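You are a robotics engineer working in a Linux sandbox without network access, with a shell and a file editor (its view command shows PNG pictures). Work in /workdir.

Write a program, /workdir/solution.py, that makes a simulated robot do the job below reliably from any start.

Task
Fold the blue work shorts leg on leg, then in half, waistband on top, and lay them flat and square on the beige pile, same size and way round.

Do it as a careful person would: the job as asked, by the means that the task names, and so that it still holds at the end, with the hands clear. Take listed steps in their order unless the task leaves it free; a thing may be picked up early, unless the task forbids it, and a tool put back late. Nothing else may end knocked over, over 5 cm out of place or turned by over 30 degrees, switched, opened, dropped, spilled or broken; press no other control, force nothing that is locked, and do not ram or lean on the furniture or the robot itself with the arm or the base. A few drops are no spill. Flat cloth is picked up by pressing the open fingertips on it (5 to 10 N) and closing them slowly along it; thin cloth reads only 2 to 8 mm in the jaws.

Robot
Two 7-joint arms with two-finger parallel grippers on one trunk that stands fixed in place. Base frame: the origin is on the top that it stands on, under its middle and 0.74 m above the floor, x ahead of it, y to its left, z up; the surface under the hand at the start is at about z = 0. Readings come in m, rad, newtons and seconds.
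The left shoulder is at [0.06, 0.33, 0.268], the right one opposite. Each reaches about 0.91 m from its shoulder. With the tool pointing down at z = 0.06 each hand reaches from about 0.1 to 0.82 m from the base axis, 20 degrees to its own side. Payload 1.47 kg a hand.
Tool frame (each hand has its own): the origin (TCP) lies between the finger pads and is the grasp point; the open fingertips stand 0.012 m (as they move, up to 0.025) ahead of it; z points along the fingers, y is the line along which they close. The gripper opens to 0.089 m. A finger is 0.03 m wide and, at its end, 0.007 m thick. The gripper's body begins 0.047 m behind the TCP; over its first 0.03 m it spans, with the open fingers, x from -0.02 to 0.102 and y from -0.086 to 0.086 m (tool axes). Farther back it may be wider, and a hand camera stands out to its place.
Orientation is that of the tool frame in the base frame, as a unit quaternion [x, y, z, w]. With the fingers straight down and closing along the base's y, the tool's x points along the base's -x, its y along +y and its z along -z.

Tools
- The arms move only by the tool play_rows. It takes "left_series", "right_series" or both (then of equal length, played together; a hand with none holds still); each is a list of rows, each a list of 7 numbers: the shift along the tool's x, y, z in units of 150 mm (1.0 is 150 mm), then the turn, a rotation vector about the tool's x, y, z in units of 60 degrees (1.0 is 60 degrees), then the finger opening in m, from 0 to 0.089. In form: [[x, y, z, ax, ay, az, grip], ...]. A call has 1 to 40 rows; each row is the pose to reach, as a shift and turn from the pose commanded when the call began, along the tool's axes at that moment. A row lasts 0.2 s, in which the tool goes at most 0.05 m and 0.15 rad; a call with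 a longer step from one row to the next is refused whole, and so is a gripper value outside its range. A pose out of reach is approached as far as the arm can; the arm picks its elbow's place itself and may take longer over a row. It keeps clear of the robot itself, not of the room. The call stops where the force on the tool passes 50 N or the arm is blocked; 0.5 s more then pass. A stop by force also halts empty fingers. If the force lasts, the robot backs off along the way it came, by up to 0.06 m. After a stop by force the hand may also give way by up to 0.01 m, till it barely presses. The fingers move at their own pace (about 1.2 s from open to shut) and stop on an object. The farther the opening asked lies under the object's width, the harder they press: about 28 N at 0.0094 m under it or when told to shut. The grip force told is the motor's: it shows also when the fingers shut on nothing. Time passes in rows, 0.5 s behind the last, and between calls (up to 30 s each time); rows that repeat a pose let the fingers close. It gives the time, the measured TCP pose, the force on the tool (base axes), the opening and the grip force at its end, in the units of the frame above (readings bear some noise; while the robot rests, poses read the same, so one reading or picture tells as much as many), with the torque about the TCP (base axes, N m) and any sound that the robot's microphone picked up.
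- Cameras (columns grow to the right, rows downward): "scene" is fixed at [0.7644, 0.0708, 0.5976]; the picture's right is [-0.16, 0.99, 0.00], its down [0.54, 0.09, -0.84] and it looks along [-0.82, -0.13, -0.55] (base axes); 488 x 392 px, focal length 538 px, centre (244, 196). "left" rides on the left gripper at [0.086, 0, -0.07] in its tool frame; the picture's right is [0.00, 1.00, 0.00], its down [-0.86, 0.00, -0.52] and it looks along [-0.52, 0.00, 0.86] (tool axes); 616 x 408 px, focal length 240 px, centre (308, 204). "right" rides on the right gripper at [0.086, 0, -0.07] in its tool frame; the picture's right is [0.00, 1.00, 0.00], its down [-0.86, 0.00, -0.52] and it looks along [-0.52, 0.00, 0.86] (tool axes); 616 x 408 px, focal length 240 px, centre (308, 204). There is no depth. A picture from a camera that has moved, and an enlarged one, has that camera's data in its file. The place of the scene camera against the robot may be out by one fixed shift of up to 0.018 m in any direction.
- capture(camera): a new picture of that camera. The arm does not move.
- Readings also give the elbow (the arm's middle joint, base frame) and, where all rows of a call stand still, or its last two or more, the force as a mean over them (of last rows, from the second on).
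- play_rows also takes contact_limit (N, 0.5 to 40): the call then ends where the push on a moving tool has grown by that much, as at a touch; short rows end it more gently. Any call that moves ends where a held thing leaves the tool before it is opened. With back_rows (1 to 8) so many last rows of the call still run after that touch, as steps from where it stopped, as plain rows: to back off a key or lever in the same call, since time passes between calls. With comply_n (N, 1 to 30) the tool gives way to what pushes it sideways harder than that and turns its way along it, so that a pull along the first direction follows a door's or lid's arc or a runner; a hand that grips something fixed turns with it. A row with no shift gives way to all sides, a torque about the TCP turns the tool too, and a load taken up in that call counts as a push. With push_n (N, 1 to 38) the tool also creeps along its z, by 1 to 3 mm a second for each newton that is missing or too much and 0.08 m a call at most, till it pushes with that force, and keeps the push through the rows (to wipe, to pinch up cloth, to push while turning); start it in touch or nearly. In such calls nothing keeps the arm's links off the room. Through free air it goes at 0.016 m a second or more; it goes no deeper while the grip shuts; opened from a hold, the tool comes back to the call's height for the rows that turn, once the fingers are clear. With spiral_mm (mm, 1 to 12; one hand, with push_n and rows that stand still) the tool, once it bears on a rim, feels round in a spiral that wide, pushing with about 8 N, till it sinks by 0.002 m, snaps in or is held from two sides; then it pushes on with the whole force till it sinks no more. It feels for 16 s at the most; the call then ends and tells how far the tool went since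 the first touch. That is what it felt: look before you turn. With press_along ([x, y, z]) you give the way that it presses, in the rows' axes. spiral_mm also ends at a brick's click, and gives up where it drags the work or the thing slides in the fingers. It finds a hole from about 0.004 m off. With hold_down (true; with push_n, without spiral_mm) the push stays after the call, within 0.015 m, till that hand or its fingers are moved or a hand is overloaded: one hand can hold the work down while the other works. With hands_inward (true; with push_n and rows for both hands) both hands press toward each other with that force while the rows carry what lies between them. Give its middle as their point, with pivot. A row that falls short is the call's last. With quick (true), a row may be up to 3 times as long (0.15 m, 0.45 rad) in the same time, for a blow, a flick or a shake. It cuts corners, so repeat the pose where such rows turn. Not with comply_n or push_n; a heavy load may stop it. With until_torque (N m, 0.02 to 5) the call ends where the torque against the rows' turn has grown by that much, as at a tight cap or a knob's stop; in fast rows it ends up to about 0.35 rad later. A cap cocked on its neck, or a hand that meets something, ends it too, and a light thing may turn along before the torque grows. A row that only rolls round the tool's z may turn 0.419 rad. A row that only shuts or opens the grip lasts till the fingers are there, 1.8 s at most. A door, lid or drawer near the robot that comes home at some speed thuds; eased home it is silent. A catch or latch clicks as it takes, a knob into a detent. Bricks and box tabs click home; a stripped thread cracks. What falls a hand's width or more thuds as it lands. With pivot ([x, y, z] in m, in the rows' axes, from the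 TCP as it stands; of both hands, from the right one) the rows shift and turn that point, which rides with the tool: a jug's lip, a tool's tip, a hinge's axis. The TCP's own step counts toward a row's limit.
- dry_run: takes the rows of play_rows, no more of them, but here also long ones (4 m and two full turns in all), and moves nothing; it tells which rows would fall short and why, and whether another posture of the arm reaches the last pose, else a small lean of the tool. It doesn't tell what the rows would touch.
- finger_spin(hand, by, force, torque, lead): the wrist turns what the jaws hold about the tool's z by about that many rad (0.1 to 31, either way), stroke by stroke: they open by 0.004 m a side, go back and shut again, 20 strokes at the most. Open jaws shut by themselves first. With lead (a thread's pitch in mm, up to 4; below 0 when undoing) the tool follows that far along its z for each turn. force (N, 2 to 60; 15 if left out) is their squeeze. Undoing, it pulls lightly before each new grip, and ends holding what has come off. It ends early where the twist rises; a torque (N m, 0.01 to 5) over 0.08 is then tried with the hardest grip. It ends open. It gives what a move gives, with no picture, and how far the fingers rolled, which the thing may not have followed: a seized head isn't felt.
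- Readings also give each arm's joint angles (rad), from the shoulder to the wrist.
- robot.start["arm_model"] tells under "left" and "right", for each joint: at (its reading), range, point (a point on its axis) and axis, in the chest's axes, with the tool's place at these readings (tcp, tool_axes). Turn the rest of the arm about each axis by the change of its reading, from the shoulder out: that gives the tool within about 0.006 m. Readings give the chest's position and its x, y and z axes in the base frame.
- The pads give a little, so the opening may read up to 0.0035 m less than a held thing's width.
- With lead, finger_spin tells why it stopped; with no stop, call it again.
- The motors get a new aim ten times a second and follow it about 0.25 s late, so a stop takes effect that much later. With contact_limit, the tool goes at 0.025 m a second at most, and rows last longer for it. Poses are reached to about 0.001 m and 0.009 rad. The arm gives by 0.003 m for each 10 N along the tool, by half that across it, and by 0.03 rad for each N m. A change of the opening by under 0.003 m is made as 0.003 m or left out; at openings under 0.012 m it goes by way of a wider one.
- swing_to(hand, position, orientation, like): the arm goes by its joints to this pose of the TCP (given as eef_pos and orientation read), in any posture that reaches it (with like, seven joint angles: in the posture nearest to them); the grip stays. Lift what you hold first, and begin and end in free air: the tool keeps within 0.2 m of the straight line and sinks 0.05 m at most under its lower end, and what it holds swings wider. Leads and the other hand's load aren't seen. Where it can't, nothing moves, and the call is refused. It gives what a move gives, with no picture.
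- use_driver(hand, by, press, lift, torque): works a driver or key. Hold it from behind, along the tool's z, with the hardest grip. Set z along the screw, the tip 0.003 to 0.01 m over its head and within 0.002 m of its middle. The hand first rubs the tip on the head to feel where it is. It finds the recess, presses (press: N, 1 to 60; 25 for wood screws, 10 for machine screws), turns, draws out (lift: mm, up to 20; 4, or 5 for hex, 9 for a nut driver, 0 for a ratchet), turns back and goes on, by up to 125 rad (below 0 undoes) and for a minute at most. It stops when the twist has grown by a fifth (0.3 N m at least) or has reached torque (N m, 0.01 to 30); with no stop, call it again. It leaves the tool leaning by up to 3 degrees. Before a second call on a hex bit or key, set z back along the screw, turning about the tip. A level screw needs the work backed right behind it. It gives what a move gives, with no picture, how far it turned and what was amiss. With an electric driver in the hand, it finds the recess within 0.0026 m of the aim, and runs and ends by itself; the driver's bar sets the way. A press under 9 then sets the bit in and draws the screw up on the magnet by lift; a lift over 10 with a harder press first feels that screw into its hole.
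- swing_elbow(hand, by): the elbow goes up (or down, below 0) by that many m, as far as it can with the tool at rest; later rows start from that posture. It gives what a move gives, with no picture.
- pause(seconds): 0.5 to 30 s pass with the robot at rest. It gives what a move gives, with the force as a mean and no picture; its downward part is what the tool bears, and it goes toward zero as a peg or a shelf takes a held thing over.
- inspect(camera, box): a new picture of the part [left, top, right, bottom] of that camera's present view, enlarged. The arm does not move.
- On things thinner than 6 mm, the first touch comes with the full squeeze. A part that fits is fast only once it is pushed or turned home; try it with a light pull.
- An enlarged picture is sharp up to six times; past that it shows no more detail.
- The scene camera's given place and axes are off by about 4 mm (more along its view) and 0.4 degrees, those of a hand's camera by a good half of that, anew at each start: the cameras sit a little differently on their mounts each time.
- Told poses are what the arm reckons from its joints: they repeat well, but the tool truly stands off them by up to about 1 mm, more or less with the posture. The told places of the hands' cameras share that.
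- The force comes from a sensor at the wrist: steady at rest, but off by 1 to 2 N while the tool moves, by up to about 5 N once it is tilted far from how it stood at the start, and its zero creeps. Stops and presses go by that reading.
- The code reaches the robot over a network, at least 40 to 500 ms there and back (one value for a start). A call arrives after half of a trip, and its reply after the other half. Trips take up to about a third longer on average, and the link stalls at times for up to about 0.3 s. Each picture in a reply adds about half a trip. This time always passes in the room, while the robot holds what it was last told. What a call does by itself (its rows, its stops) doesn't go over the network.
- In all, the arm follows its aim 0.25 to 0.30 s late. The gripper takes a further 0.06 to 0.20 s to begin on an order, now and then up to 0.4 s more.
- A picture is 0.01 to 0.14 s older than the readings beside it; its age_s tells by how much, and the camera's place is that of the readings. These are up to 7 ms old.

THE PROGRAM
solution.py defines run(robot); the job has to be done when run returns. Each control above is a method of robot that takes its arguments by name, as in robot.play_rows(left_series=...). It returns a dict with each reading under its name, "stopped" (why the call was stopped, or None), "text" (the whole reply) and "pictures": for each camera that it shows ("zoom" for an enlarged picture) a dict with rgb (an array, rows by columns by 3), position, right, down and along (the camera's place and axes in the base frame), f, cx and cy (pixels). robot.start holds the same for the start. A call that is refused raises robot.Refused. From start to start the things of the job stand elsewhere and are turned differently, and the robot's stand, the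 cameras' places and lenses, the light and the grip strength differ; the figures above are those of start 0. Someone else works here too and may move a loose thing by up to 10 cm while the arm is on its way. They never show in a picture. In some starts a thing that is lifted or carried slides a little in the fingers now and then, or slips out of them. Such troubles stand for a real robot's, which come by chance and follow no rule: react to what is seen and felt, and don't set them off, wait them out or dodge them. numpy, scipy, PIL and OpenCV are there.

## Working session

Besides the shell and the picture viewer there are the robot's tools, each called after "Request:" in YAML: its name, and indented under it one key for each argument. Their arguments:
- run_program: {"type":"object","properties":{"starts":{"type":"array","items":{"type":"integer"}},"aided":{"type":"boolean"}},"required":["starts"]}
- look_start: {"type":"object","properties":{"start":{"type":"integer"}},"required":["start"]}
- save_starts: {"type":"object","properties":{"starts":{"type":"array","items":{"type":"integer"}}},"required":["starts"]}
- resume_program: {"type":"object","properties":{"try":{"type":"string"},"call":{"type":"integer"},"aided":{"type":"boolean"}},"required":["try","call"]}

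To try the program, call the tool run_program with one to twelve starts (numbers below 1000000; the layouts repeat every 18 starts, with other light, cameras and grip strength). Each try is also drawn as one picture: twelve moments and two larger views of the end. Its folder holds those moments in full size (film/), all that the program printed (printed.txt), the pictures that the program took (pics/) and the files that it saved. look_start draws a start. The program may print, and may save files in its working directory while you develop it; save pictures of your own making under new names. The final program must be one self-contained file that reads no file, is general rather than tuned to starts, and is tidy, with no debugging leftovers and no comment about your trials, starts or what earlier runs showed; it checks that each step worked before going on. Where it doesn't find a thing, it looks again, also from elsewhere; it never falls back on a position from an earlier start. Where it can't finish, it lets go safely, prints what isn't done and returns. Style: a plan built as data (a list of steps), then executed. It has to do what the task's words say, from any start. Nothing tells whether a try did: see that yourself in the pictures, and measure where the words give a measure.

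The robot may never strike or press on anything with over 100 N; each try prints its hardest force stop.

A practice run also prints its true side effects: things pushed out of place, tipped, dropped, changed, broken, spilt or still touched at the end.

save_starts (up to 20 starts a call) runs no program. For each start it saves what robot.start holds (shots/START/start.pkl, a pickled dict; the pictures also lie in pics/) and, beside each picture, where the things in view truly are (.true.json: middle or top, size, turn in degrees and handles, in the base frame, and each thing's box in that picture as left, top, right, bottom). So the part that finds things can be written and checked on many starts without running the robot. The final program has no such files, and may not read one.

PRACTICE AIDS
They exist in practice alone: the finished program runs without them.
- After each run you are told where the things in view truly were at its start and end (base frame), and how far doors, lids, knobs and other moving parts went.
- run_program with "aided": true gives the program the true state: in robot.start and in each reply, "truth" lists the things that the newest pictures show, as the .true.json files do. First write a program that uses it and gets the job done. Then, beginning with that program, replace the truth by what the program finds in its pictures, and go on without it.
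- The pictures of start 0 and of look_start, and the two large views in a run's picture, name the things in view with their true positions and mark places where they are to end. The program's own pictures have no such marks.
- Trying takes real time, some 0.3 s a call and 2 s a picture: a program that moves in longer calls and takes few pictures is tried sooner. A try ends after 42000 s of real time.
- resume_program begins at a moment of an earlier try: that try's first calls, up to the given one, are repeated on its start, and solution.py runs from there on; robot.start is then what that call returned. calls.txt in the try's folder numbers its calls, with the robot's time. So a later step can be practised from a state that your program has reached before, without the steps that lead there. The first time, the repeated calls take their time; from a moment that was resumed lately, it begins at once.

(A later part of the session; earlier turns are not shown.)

View /tmp/m.png

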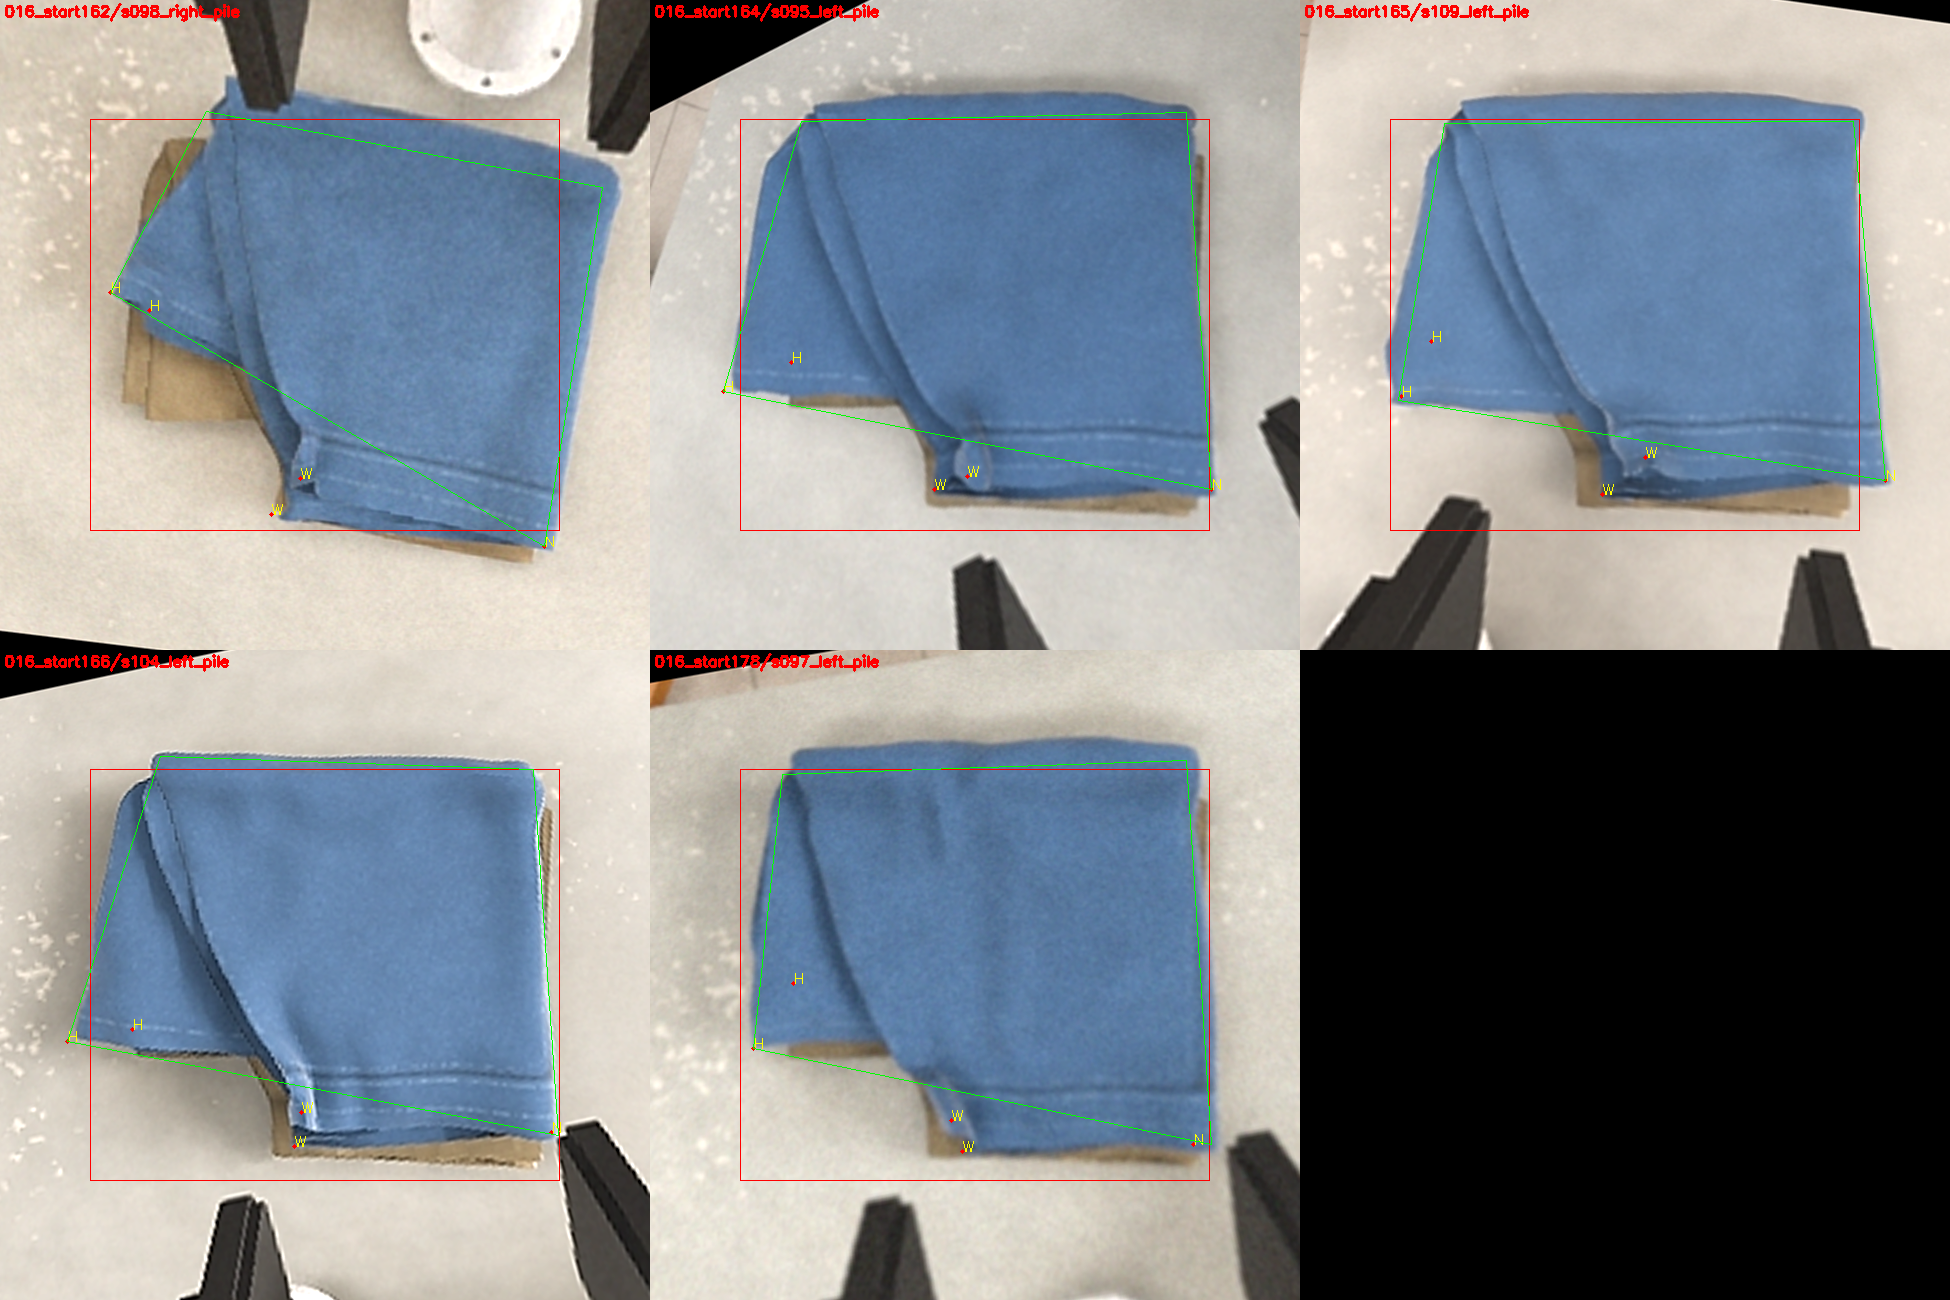

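```bash
cd /workdir; cat /tmp/strip.py; python3 /tmp/strip.py 018_start169 018_start198 018_start203 018_start204 018_start206; for s in 169 198 203 204 206; do echo == $s; grep -E "\] (corner|hem|strip|edges|hips|covered|TROUBLE|result|fit|place)" runs/018_start$s/log.txt | cut -c1-150; done
```

```text
import sys,glob,pickle; sys.path.insert(0,'/workdir/dev')
from job import *
np.set_printoptions(precision=3,suppress=True,linewidth=200)
ims=[]
for run in sys.argv[1:]:
    d='/workdir/runs/'+run
    sts=[(f,pickle.load(open(f,'rb'))) for f in sorted(glob.glob(d+'/state*.pk'))]
    sts=[(f,s) for f,s in sts if 'shorts' in s][:2]
    F=sts[0][1]['shorts']
    pics=[f for f in sorted(glob.glob(d+'/s*_waist.pkl'))+sorted(glob.glob(d+'/s*_legs.pkl')) if '_'+sts[0][1]['free']+'_' in f][-3:]
    for f in pics:
        p=pickle.load(open(f,'rb')); N=400; r=0.64/N
        u=0.54-r*np.arange(N); w=0.32-r*np.arange(N); W=F.at(np.stack(np.meshgrid(u,w,indexing='ij'),-1))
        px=project(p,np.dstack([W,np.full(W.shape[:2],0.008)])).astype(np.float32)
        im=cv2.remap(np.asarray(p['rgb']),px,None,cv2.INTER_CUBIC); im=np.clip(im*(210/np.percentile(im[...,2],90)),0,255).astype(np.uint8)
        pix=lambda q:(([0.54,0.32]-np.array(q))/r)[...,::-1].astype(np.int32)
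        cv2.polylines(im,[pix(FLAT)],True,(255,0,0),1); cv2.polylines(im,[pix([(0,0),(0.3,0)])],True,(255,0,0),1)
        B=[t for t in p.get('truth') or [] if 'blue' in t['name']]
        if B:
            L=F.local(np.array(B[0]['own_corners']+[B[0]['neck']])); print(f[14:],L.round(3).tolist(),[c[2] for c in B[0]['own_corners']],B[0]['top_z'])
            for c,n in zip(L,'HHWWN'): cv2.circle(im,tuple(map(int,pix(c))),2,(255,255,0),-1)
        cv2.putText(im,f[14:-4],(4,14),0,0.45,(255,0,0),1); ims.append(im)
    m=sts[1][1]['mask']; loc=F.local(GRID[m])
    ss=np.arange(0.02,0.27,0.03)
    cr=np.array([np.percentile(loc[abs(loc[:,0]-s)<0.012,1],0.5) for s in ss]); print(' crease',cr,np.polyfit(ss,cr,1))
    ws=np.arange(0.02,0.18,0.03)
    wa=np.array([np.percentile(loc[abs(loc[:,1]-w)<0.012,0],0.5) for w in ws]); print(' waist',wa,np.polyfit(ws,wa,1))
n=len(ims)//3
cv2.imwrite('/tmp/m.png',np.hstack([np.vstack(ims[3*i:3*i+3]) for i in range(n)])[...,::-1])
018_start169/s078_right_waist.pkl [[0.416, -0.281], [0.401, 0.291], [0.015, 0.193], [0.015, -0.183], [-0.003, -0.001]] [-0.063, -0.075, 0.018, 0.016] 0.021
018_start169/s088_right_legs.pkl [[0.219, -0.216], [0.401, 0.283], [0.006, 0.196], [0.016, 0.189], [-0.016, 0.012]] [0.015, -0.074, 0.016, 0.031] 0.031
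018_start169/s101_right_legs.pkl [[0.427, 0.281], [0.397, 0.287], [0.007, 0.195], [0.023, 0.195], [-0.009, 0.015]] [-0.048, -0.077, 0.016, 0.025] 0.032
 crease [0.012 0.008 0.007 0.005 0.004 0.004 0.003 0.004 0.002] [-0.036  0.01 ]
 waist [-0.009 -0.004 -0.004 -0.003 -0.002  0.003] [ 0.066 -0.01 ]
018_start198/s061_left_waist.pkl [[0.385, -0.291], [0.459, 0.286], [-0.002, 0.194], [0.005, -0.185], [0.001, 0.002]] [0.013, 0.005, 0.008, 0.009] 0.033
018_start198/s071_left_legs.pkl [[0.169, -0.237], [0.453, 0.288], [-0.01, 0.186], [0.005, 0.183], [-0.006, 0.008]] [0.014, 0.007, 0.004, 0.031] 0.031
018_start198/s083_left_legs.pkl [[0.448, 0.277], [0.455, 0.289], [-0.01, 0.185], [0.014, 0.19], [-0.006, 0.009]] [0.024, 0.001, 0.005, 0.026] 0.032
 crease [ 0.005  0.003 -0.     0.    -0.001 -0.002 -0.003 -0.003 -0.002] [-0.029  0.004]
 waist [-0.006 -0.004 -0.003 -0.004 -0.007 -0.004] [-0.002 -0.004]
018_start203/s069_right_waist.pkl [[0.389, -0.271], [0.435, 0.286], [0.024, 0.189], [0.01, -0.183], [-0.003, -0.004]] [-0.111, -0.04, 0.02, 0.014] 0.026
018_start203/s079_right_legs.pkl [[0.171, -0.247], [0.435, 0.286], [0.022, 0.183], [0.002, 0.19], [-0.009, 0.023]] [0.012, -0.039, 0.015, 0.034] 0.043
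018_start203/s091_right_legs.pkl [[0.452, 0.283], [0.432, 0.288], [0.02, 0.183], [0.012, 0.2], [-0.009, 0.027]] [0.001, -0.041, 0.014, 0.024] 0.038
 crease [0.016 0.013 0.01  0.01  0.011 0.012 0.013 0.013 0.014] [-0.     0.013]
 waist [-0.009 -0.008 -0.006 -0.006 -0.008 -0.006] [ 0.018 -0.009]
018_start204/s090_right_legs.pkl [[0.438, 0.304], [0.426, 0.288], [0.001, 0.188], [0.014, 0.204], [-0.02, 0.04]] [-0.005, -0.038, 0.014, 0.031] 0.044
018_start204/s187_right_legs.pkl [[0.134, -0.226], [0.432, 0.288], [0.002, 0.187], [0.006, 0.18], [-0.018, 0.027]] [0.008, -0.046, 0.015, 0.034] 0.045
018_start204/s199_right_legs.pkl [[0.432, 0.295], [0.426, 0.289], [0.001, 0.188], [0.012, 0.198], [-0.018, 0.04]] [-0.013, -0.049, 0.013, 0.028] 0.038
 crease [0.022 0.02  0.02  0.019 0.023 0.023 0.024 0.03  0.032] [0.046 0.017]
 waist [-0.013 -0.015 -0.014 -0.016 -0.016 -0.008] [ 0.019 -0.015]
018_start206/s106_right_waist.pkl [[0.445, 0.304], [0.46, -0.298], [0.008, -0.193], [0.01, 0.189], [0.006, 0.001]] [-0.031, -0.005, 0.018, 0.02] 0.029
018_start206/s116_right_legs.pkl [[0.451, 0.296], [0.106, -0.215], [-0.025, 0.181], [-0.011, 0.191], [-0.024, 0.067]] [-0.023, 0.014, 0.063, 0.009] 0.063
018_start206/s128_right_legs.pkl [[0.444, 0.296], [0.451, 0.301], [-0.003, 0.256], [-0.006, 0.195], [-0.024, 0.072]] [-0.031, -0.003, 0.019, 0.009] 0.03
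 crease [0.037 0.035 0.031 0.029 0.03  0.031 0.032 0.035 0.038] [0.005 0.032]
 waist [ 0.079 -0.02  -0.021 -0.022 -0.022 -0.023] [-0.487  0.041]
== 169
[18 t41.6] TROUBLE stopped in row 4 (left hand): the arm was blocked (forearm on something outside); the commanded pose is now the measured one
[45 t89.5] place 0.7000000000000002 [ 0.145 -0.315] 0.0
[61 t116.9] hips 0.0012370321249008946 (array([ 0.47 , -0.327]), np.float64(3.094501253017322))
[61 t116.9] hips 0.0012370321249008946 (array([ 0.47 , -0.327]), np.float64(3.094501253017322))
[61 t116.9] corner [0.006 0.187]
[61 t116.9] corner [ 0.006 -0.186]
[65 t128.5] place 0.4951392471922824 [ 0.205 -0.285] 0.0
[79 t156.8] hips 0.002115361532439983 (array([ 0.162, -0.284]), np.float64(-0.029092941338790812))
[79 t156.8] covered 1.0 [-0.256  0.259]
[79 t156.8] corner [ 0.008 -0.183]
[79 t156.8] corner [0.015 0.187]
[89 t177.8] hem [ 0.214 -0.215] [0.465 0.288] [0.267 0.257]
[102 t204.1] strip 0.0022083211181489234 (array([-0.01 ,  0.013]), np.float64(-0.07036430503176394))
[102 t204.1] edges 0.00217704603559415 0.2619921181391427 [0.267 0.257] 0.25659317164134404
[119 t241.9] fit 0.00349183282421988 0.07213125000000001 0.0
[119 t241.9] result [-0.003 -0.002 -0.002 -0.011]
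== 198
[29 t61.9] place 0.5722682766036233 [0.235 0.135] 0.0
[45 t90.2] hips 0.0037054404431775332 (array([0.566, 0.144]), np.float64(-3.067121331132073))
[45 t90.2] hips 0.0037054404431775332 (array([0.566, 0.144]), np.float64(-3.067121331132073))
[45 t90.2] corner [0.001 0.174]
[45 t90.2] corner [-0.004 -0.17 ]
[48 t101.8] place 0.4822212223286035 [0.595 0.075] 3.141592653589793
[62 t130.2] hips 0.003796611148179165 (array([0.628, 0.074]), np.float64(3.1052577544796964))
[62 t130.2] covered 0.9703504043126685 [-0.261  0.262]
[62 t130.2] corner [ 0.004 -0.181]
[62 t130.2] corner [0.006 0.192]
[72 t153.3] hem [ 0.174 -0.237] [0.465 0.291] [0.267 0.258]
[84 t179.3] strip 0.0015174101410650796 (array([-0.008,  0.002]), np.float64(-0.020802747343415362))
[84 t179.3] edges -0.0014621695911079893 0.2662772128133136 [0.267 0.258] 0.2581182889304714
[97 t209.7] fit 0.004747202591394828 0.07375000000000001 0.0
[97 t209.7] result [-0.016 -0.001 -0.004 -0.007]
== 203
[35 t68.4] place 0.6602649357886949 [ 0.145 -0.195] 0.0
[53 t99.5] hips 0.0020397436024426154 (array([ 0.487, -0.175]), np.float64(-3.098843350597721))
[53 t99.5] hips 0.0020397436024426154 (array([ 0.487, -0.175]), np.float64(-3.098843350597721))
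[53 t99.5] corner [0.004 0.186]
[53 t99.5] corner [ 0.005 -0.185]
[57 t109.8] place 0.5298719237122773 [ 0.25 -0.24] 0.08726646259971647
[70 t133.8] hips 0.002690671080909225 (array([ 0.211, -0.24 ]), np.float64(0.09220805071343552))
[70 t133.8] covered 1.0 [-0.256  0.256]
[70 t133.8] corner [ 0.004 -0.186]
[70 t133.8] corner [0.013 0.182]
[80 t152.0] hem [ 0.162 -0.241] [0.465 0.289] [0.267 0.255]
[92 t177.8] strip 0.004524967210690578 (array([-0.016,  0.02 ]), np.float64(-0.10644591616261989))
[92 t177.8] edges 0.014222154397578495 0.25697876001453646 [0.267 0.255] 0.25549302451501893
[107 t211.4] fit 0.006562859672413856 0.07099375000000001 0.00111875
[107 t211.4] result [-0.012  0.005  0.01  -0.01 ]
== 204
[35 t70.9] place 0.6657608695652014 [ 0.145 -0.3  ] 0.0
[50 t98.1] hips 0.0037791553686551604 (array([ 0.479, -0.3  ]), np.float64(3.1392734136818703))
[50 t98.1] hips 0.0037791553686551604 (array([ 0.479, -0.3  ]), np.float64(3.1392734136818703))
[50 t98.1] corner [-0.003  0.18 ]
[50 t98.1] corner [ 0.004 -0.168]
[54 t110.0] place 0.5694574786136057 [ 0.22 -0.33] 0.0
[69 t138.4] hips 0.00199356000946906 (array([ 0.183, -0.328]), np.float64(-0.05332409651733627))
[69 t138.4] covered 1.0 [-0.262  0.264]
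[69 t138.4] corner [ 0.003 -0.172]
[69 t138.4] corner [0.017 0.189]
[79 t160.0] hem [ 0.155 -0.239] [0.465 0.296] [0.267 0.257]
[91 t191.4] strip 0.008391025415941911 (array([-0.023,  0.026]), np.float64(-0.12842911972633386))
[91 t191.4] TROUBLE the legs do not lie on each other
[95 t194.9] hips 0.01622505074786438 (array([ 0.368, -0.095]), np.float64(-1.3897397346669287))
[144 t292.8] place 0.6657608695652014 [ 0.145 -0.3  ] 0.0
[160 t321.6] hips 0.003162435287789409 (array([ 0.51 , -0.275]), np.float64(-3.040887704851455))
[160 t321.6] hips 0.003162435287789409 (array([ 0.51 , -0.275]), np.float64(-3.040887704851455))
[160 t321.6] corner [0.004 0.184]
[160 t321.6] corner [ 0.009 -0.16 ]
[164 t337.7] place 0.5694574786136057 [ 0.22 -0.33] 0.0
[178 t366.1] hips 0.0028627151531362273 (array([ 0.18 , -0.332]), np.float64(-0.07306431919308487))
[178 t366.1] covered 1.0 [-0.261  0.264]
[178 t366.1] corner [ 0.01 -0.17]
[178 t366.1] corner [0.019 0.189]
[188 t392.9] hem [ 0.147 -0.233] [0.465 0.301] [0.267 0.261]
[200 t418.4] strip 0.006170051811685034 (array([-0.019,  0.031]), np.float64(-0.10575367843050243))
[200 t418.4] edges 0.026662277877459162 0.2682280577279863 [0.26  0.259] 0.25893266673780896
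[215 t453.6] fit 0.009042811626878412 0.07545 0.0056187500000000005
[215 t453.6] result [-0.003  0.017 -0.005  0.014]
== 206
[47 t95.9] place 0.6477971352134574 [ 0.145 -0.3  ] 0.0
[56 t115.5] hips 0.02041306237950681 (array([ 0.34 , -0.487]), np.float64(2.1188942166741693))
[56 t115.5] TROUBLE the waistband does not lie flat
[59 t117.8] hips 0.020514849275727304 (array([ 0.34 , -0.488]), np.float64(2.116812437443098))
[75 t151.7] place 0.6563802227099624 [ 0.145 -0.3  ] 0.0
[89 t178.7] hips 0.0016680741093805674 (array([ 0.481, -0.342]), np.float64(3.0543853103739202))
[89 t178.7] hips 0.0016680741093805674 (array([ 0.481, -0.342]), np.float64(3.0543853103739202))
[89 t178.7] corner [0.006 0.177]
[89 t178.7] corner [ 0.004 -0.189]
[93 t190.9] place 0.5420351224932127 [ 0.205 -0.33 ] 0.0
[107 t220.2] hips 0.004279984501133516 (array([ 0.174, -0.321]), np.float64(-0.02984425173113303))
[107 t220.2] covered 0.9968253968253968 [-0.264  0.264]
[107 t220.2] corner [ 0.002 -0.187]
[107 t220.2] corner [0.006 0.186]
[117 t240.7] hem [ 0.108 -0.216] [0.465 0.297] [0.267 0.261]
[129 t267.1] strip 0.007005559035622039 (array([-0.028,  0.039]), np.float64(-0.023623899483949273))
[129 t267.1] edges 0.002039235922758564 0.26494169311178256 [0.29  0.229] 0.22867912296008722
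[144 t300.7] fit 0.007644537181305487 0.076475 0.0
[144 t300.7] result [ 0.004  0.007 -0.007  0.004]
```

View /tmp/m.png

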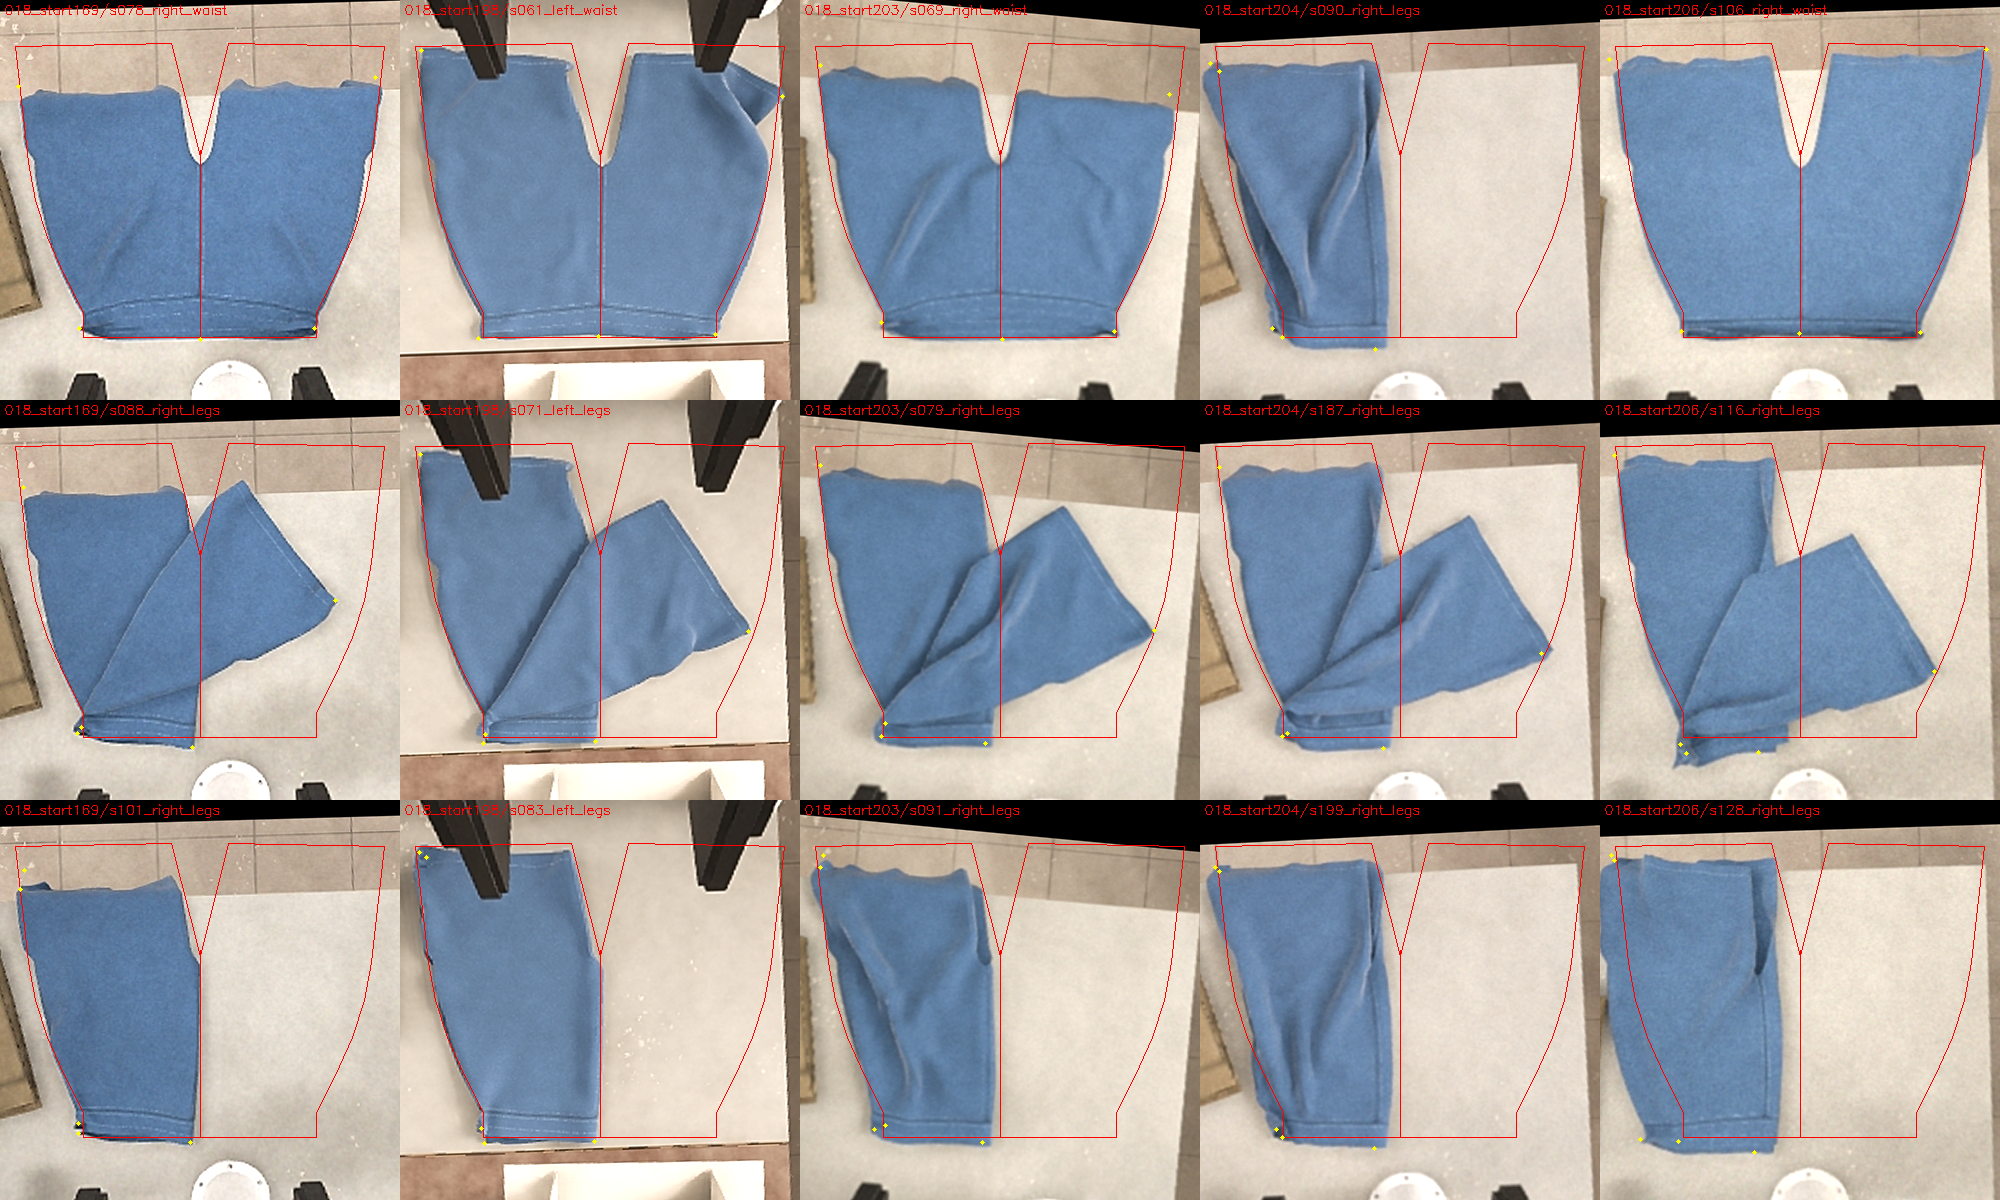

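```bash
cd /workdir; python3 /tmp/strip.py 016_start162 016_start164 016_start165 016_start166 016_start178; for s in 162 164 165 166 178; do echo == $s; grep -E "\] (corner|hem|strip|edges|covered|TROUBLE|result|fit)" runs/016_start$s/log.txt | cut -c1-150 | tail -8; done; for r in 016_start162 016_start164 016_start165 016_start166 016_start178 018_start169 018_start198 018_start203 018_start204 018_start206; do echo == $r;  awk '/== fold_legs/{f=1} f&&/\] pinch/{print; n++} /fold_onto/{f=0}' runs/$r/log.txt | cut -c1-200; done
```

```text
016_start162/s062_left_waist.pkl [[0.398, -0.277], [0.419, 0.281], [0.008, 0.196], [0.005, -0.187], [0.003, 0.002]] [0.012, 0.015, 0.008, 0.007] 0.042
016_start162/s072_left_legs.pkl [[0.228, -0.246], [0.419, 0.281], [-0.002, 0.182], [0.017, 0.165], [-0.003, 0.009]] [0.016, 0.015, 0.004, 0.033] 0.039
016_start162/s084_left_legs.pkl [[0.462, 0.262], [0.416, 0.284], [-0.003, 0.182], [0.033, 0.184], [-0.004, 0.008]] [0.014, 0.016, 0.004, 0.026] 0.046
 crease [ 0.004  0.001 -0.004 -0.007 -0.009 -0.012 -0.014 -0.015 -0.016] [-0.085  0.004]
 waist [-0.003 -0.004 -0.005 -0.006 -0.001 -0.001] [ 0.016 -0.005]
016_start164/s059_right_waist.pkl [[0.335, -0.266], [0.363, 0.308], [0.021, 0.193], [0.009, -0.186], [-0.005, -0.0]] [-0.151, -0.108, 0.019, 0.016] 0.022
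016_start164/s071_right_legs.pkl [[0.261, -0.241], [0.362, 0.307], [0.016, 0.181], [0.021, 0.157], [-0.003, 0.027]] [0.013, -0.104, 0.019, 0.03] 0.044
016_start164/s081_right_legs.pkl [[0.383, 0.27], [0.357, 0.307], [0.017, 0.181], [0.038, 0.189], [-0.001, 0.024]] [-0.094, -0.106, 0.02, 0.026] 0.046
 crease [ 0.011  0.007  0.005  0.002  0.    -0.    -0.001 -0.002 -0.001] [-0.051  0.009]
 waist [-0.003 -0.003 -0.002 -0.001  0.006  0.012] [ 0.097 -0.008]
016_start165/s071_right_waist.pkl [[0.447, -0.285], [0.446, 0.296], [0.018, 0.191], [0.009, -0.185], [-0.006, -0.0]] [-0.046, -0.035, 0.017, 0.015] 0.019
016_start165/s081_right_legs.pkl [[0.237, -0.248], [0.446, 0.295], [0.013, 0.186], [0.051, 0.156], [-0.008, 0.001]] [0.016, -0.033, 0.018, 0.019] 0.037
016_start165/s093_right_legs.pkl [[0.453, 0.283], [0.443, 0.296], [0.013, 0.185], [0.056, 0.164], [-0.004, 0.008]] [-0.005, -0.037, 0.018, 0.021] 0.041
 crease [0.009 0.009 0.01  0.007 0.008 0.003 0.003 0.001 0.002] [-0.039  0.011]
 waist [-0.001  0.001 -0.002 -0.002  0.002  0.007] [ 0.044 -0.003]
016_start166/s067_right_waist.pkl [[0.386, -0.289], [0.365, 0.301], [0.018, 0.19], [0.008, -0.191], [-0.001, -0.006]] [-0.109, -0.109, 0.015, 0.018] 0.025
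016_start166/s077_right_legs.pkl [[0.248, -0.249], [0.363, 0.296], [0.013, 0.178], [0.026, 0.158], [-0.004, 0.026]] [0.014, -0.105, 0.014, 0.027] 0.037
016_start166/s089_right_legs.pkl [[0.393, 0.264], [0.36, 0.304], [0.014, 0.176], [0.045, 0.178], [0.002, 0.02]] [-0.111, -0.106, 0.016, 0.031] 0.047
 crease [ 0.008  0.006  0.002  0.002  0.     0.    -0.001 -0.001  0.002] [-0.031  0.006]
 waist [-0.001  0.001 -0.002 -0.003  0.002  0.009] [ 0.051 -0.004]
016_start178/s061_right_waist.pkl [[0.353, -0.269], [0.466, 0.303], [0.015, 0.192], [0.003, -0.173], [-0.005, 0.002]] [-0.12, 0.002, 0.016, 0.01] 0.021
016_start178/s071_right_legs.pkl [[0.191, -0.26], [0.457, 0.297], [0.007, 0.182], [0.02, 0.15], [-0.013, 0.028]] [0.015, 0.002, 0.015, 0.025] 0.045
016_start178/s083_right_legs.pkl [[0.448, 0.275], [0.457, 0.299], [0.007, 0.182], [0.025, 0.189], [-0.014, 0.027]] [0.026, 0.002, 0.015, 0.033] 0.041
 crease [0.013 0.009 0.008 0.005 0.003 0.004 0.004 0.005 0.006] [-0.028  0.01 ]
 waist [-0.011 -0.01  -0.007 -0.008 -0.003  0.002] [ 0.08  -0.014]
== 162
[63 t122.8] covered 0.9516129032258065 [-0.253  0.265]
[63 t122.8] corner [ 0.001 -0.187]
[63 t122.8] corner [0.006 0.187]
[73 t142.4] hem [ 0.229 -0.248] [0.465 0.281] [0.267 0.239]
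[85 t166.8] strip 0.003479491549619963 (array([-0.014,  0.004]), np.float64(-0.07661782273702356))
[85 t166.8] edges 0.0002744790388156241 0.26385388735411786 [0.262 0.256] 0.2561238691905444
[98 t196.3] fit 0.005151752357424101 0.07231875 0.00433125
[98 t196.3] result [ 0.004  0.013 -0.01   0.004]
== 164
[60 t122.4] covered 1.0 [-0.252  0.263]
[60 t122.4] corner [ 0.006 -0.183]
[60 t122.4] corner [0.018 0.187]
[72 t146.2] hem [ 0.263 -0.246] [0.465 0.293] [0.267 0.259]
[82 t174.1] strip 0.003169169629187031 (array([-0.004,  0.008]), np.float64(-0.06379690850393827))
[82 t174.1] edges 0.006998845750598082 0.27033709088742086 [0.254 0.268] 0.2683104744426706
[95 t205.9] fit 0.005279793886074293 0.0733125 0.00171875
[95 t205.9] result [ 0.017  0.018 -0.005  0.012]
== 165
[72 t151.7] covered 1.0 [-0.259  0.263]
[72 t151.7] corner [ 0.003 -0.179]
[72 t151.7] corner [0.017 0.189]
[82 t174.6] hem [ 0.239 -0.246] [0.465 0.302] [0.267 0.262]
[94 t201.4] strip 0.0024424428441556147 (array([-0.004,  0.009]), np.float64(-0.041851307133128124))
[94 t201.4] edges 0.003843455254193683 0.26713298859432866 [0.26  0.264] 0.2641749770707442
[109 t239.7] fit 0.006890825810628032 0.07575625 0.0006312500000000001
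[109 t239.7] result [ 0.016  0.016 -0.02   0.009]
== 166
[68 t136.1] covered 1.0 [-0.256  0.262]
[68 t136.1] corner [ 0.002 -0.185]
[68 t136.1] corner [0.014 0.188]
[78 t154.0] hem [ 0.248 -0.246] [0.465 0.294] [0.267 0.257]
[90 t178.9] strip 0.0032503636626619484 (array([-0.003,  0.006]), np.float64(-0.053279883099235814))
[90 t178.9] edges 0.007315088317062563 0.27036940204577947 [0.257 0.265] 0.2650576099062236
[104 t211.0] fit 0.0050787985836955605 0.070175 0.0009750000000000001
[104 t211.0] result [ 0.019  0.01  -0.003  0.011]
== 178
[62 t121.7] covered 0.9968553459119497 [-0.263  0.261]
[62 t121.7] corner [ 0.004 -0.176]
[62 t121.7] corner [0.008 0.177]
[72 t145.3] hem [ 0.197 -0.257] [0.465 0.284] [0.267 0.256]
[84 t170.3] strip 0.00330078185364507 (array([-0.014,  0.014]), np.float64(-0.07678013575379383))
[84 t170.3] edges 0.011541824812468321 0.26567538848431715 [0.261 0.263] 0.2631085068871649
[97 t199.6] fit 0.005860569101983019 0.07453125000000001 0.000375
[97 t199.6] result [ 0.012  0.018 -0.008  0.001]
== 016_start162
[66 t131.7] pinch {'left': (array([0.552, 0.276, 0.028]), array([-0.9, -0.8,  6.8]), np.float64(4.8999999999999995))}
[77 t151.5] pinch {'left': (array([0.333, 0.299, 0.027]), array([-0.2, -0.8,  7.3]), np.float64(3.0))}
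== 016_start164
[64 t132.4] pinch {'right': (array([ 0.132, -0.083,  0.028]), array([1.5, 1. , 6.9]), np.float64(8.8))}
[75 t159.8] pinch {'right': (array([ 0.276, -0.288,  0.029]), array([0.3, 1.4, 7.5]), np.float64(4.0))}
== 016_start165
[75 t161.8] pinch {'right': (array([ 0.202, -0.46 ,  0.031]), array([0.3, 0.5, 7.2]), np.float64(7.9))}
[86 t185.4] pinch {'right': (array([ 0.424, -0.528,  0.027]), array([0. , 0.8, 6.9]), np.float64(4.3))}
== 016_start166
[71 t143.8] pinch {'right': (array([ 0.261, -0.373,  0.03 ]), array([1.1, 2.4, 9.4]), np.float64(7.2))}
[82 t163.8] pinch {'right': (array([ 0.49 , -0.433,  0.027]), array([-0.3,  1.5,  6.5]), np.float64(3.6))}
== 016_start178
[65 t135.2] pinch {'right': (array([ 0.267, -0.358,  0.029]), array([0. , 2.9, 6.9]), np.float64(6.1000000000000005))}
[76 t155.1] pinch {'right': (array([ 0.462, -0.377,  0.027]), array([-1.5,  1.5,  8.1]), np.float64(3.6))}
== 018_start169
[82 t165.5] pinch {'right': (array([ 0.183, -0.451,  0.03 ]), array([2.9, 2.6, 6.8]), np.float64(11.2))}
[94 t189.4] pinch {'right': (array([ 0.374, -0.487,  0.027]), array([-0.5,  2.1,  8. ]), np.float64(4.0))}
== 018_start198
[65 t139.8] pinch {'left': (array([0.615, 0.237, 0.028]), array([-0.3, -0.6,  7.5]), np.float64(8.0))}
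[76 t164.6] pinch {'left': (array([0.458, 0.297, 0.027]), array([-1.3, -0.8,  6.9]), np.float64(3.6))}
== 018_start203
[73 t141.3] pinch {'right': (array([ 0.25 , -0.412,  0.029]), array([1.7, 2. , 8.1]), np.float64(4.0))}
[84 t162.2] pinch {'right': (array([ 0.401, -0.446,  0.027]), array([-0.5,  1.1,  8. ]), np.float64(4.0))}
== 018_start204
[72 t148.5] pinch {'right': (array([ 0.195, -0.482,  0.029]), array([0.7, 0.7, 8.1]), np.float64(5.2))}
[83 t175.4] pinch {'right': (array([ 0.33 , -0.556,  0.027]), array([0.1, 1.9, 7.1]), np.float64(4.0))}
[99 t205.1] pinch {'right': (array([ 0.195, -0.178,  0.031]), array([ 2.5, -1.6,  7. ]), np.float64(6.4))}
[164 t337.7] pinch {'left': (array([ 0.471, -0.102,  0.029]), array([0.5, 0.4, 6.4]), np.float64(7.6)), 'right': (array([ 0.499, -0.43 ,  0.027]), array([-1. ,  0.6,  7.3]), np.float64(5.6))}
[181 t380.7] pinch {'right': (array([ 0.195, -0.486,  0.029]), array([1. , 0.3, 5.8]), np.float64(6.0))}
[192 t402.8] pinch {'right': (array([ 0.319, -0.558,  0.027]), array([-0.2,  2.8,  9.2]), np.float64(4.0))}
== 018_start206
[110 t228.0] pinch {'right': (array([ 0.187, -0.498,  0.029]), array([1.4, 2.4, 6.7]), np.float64(5.3))}
[121 t251.5] pinch {'right': (array([ 0.282, -0.521,  0.027]), array([-0.4,  1.5,  6.7]), np.float64(3.6))}
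```

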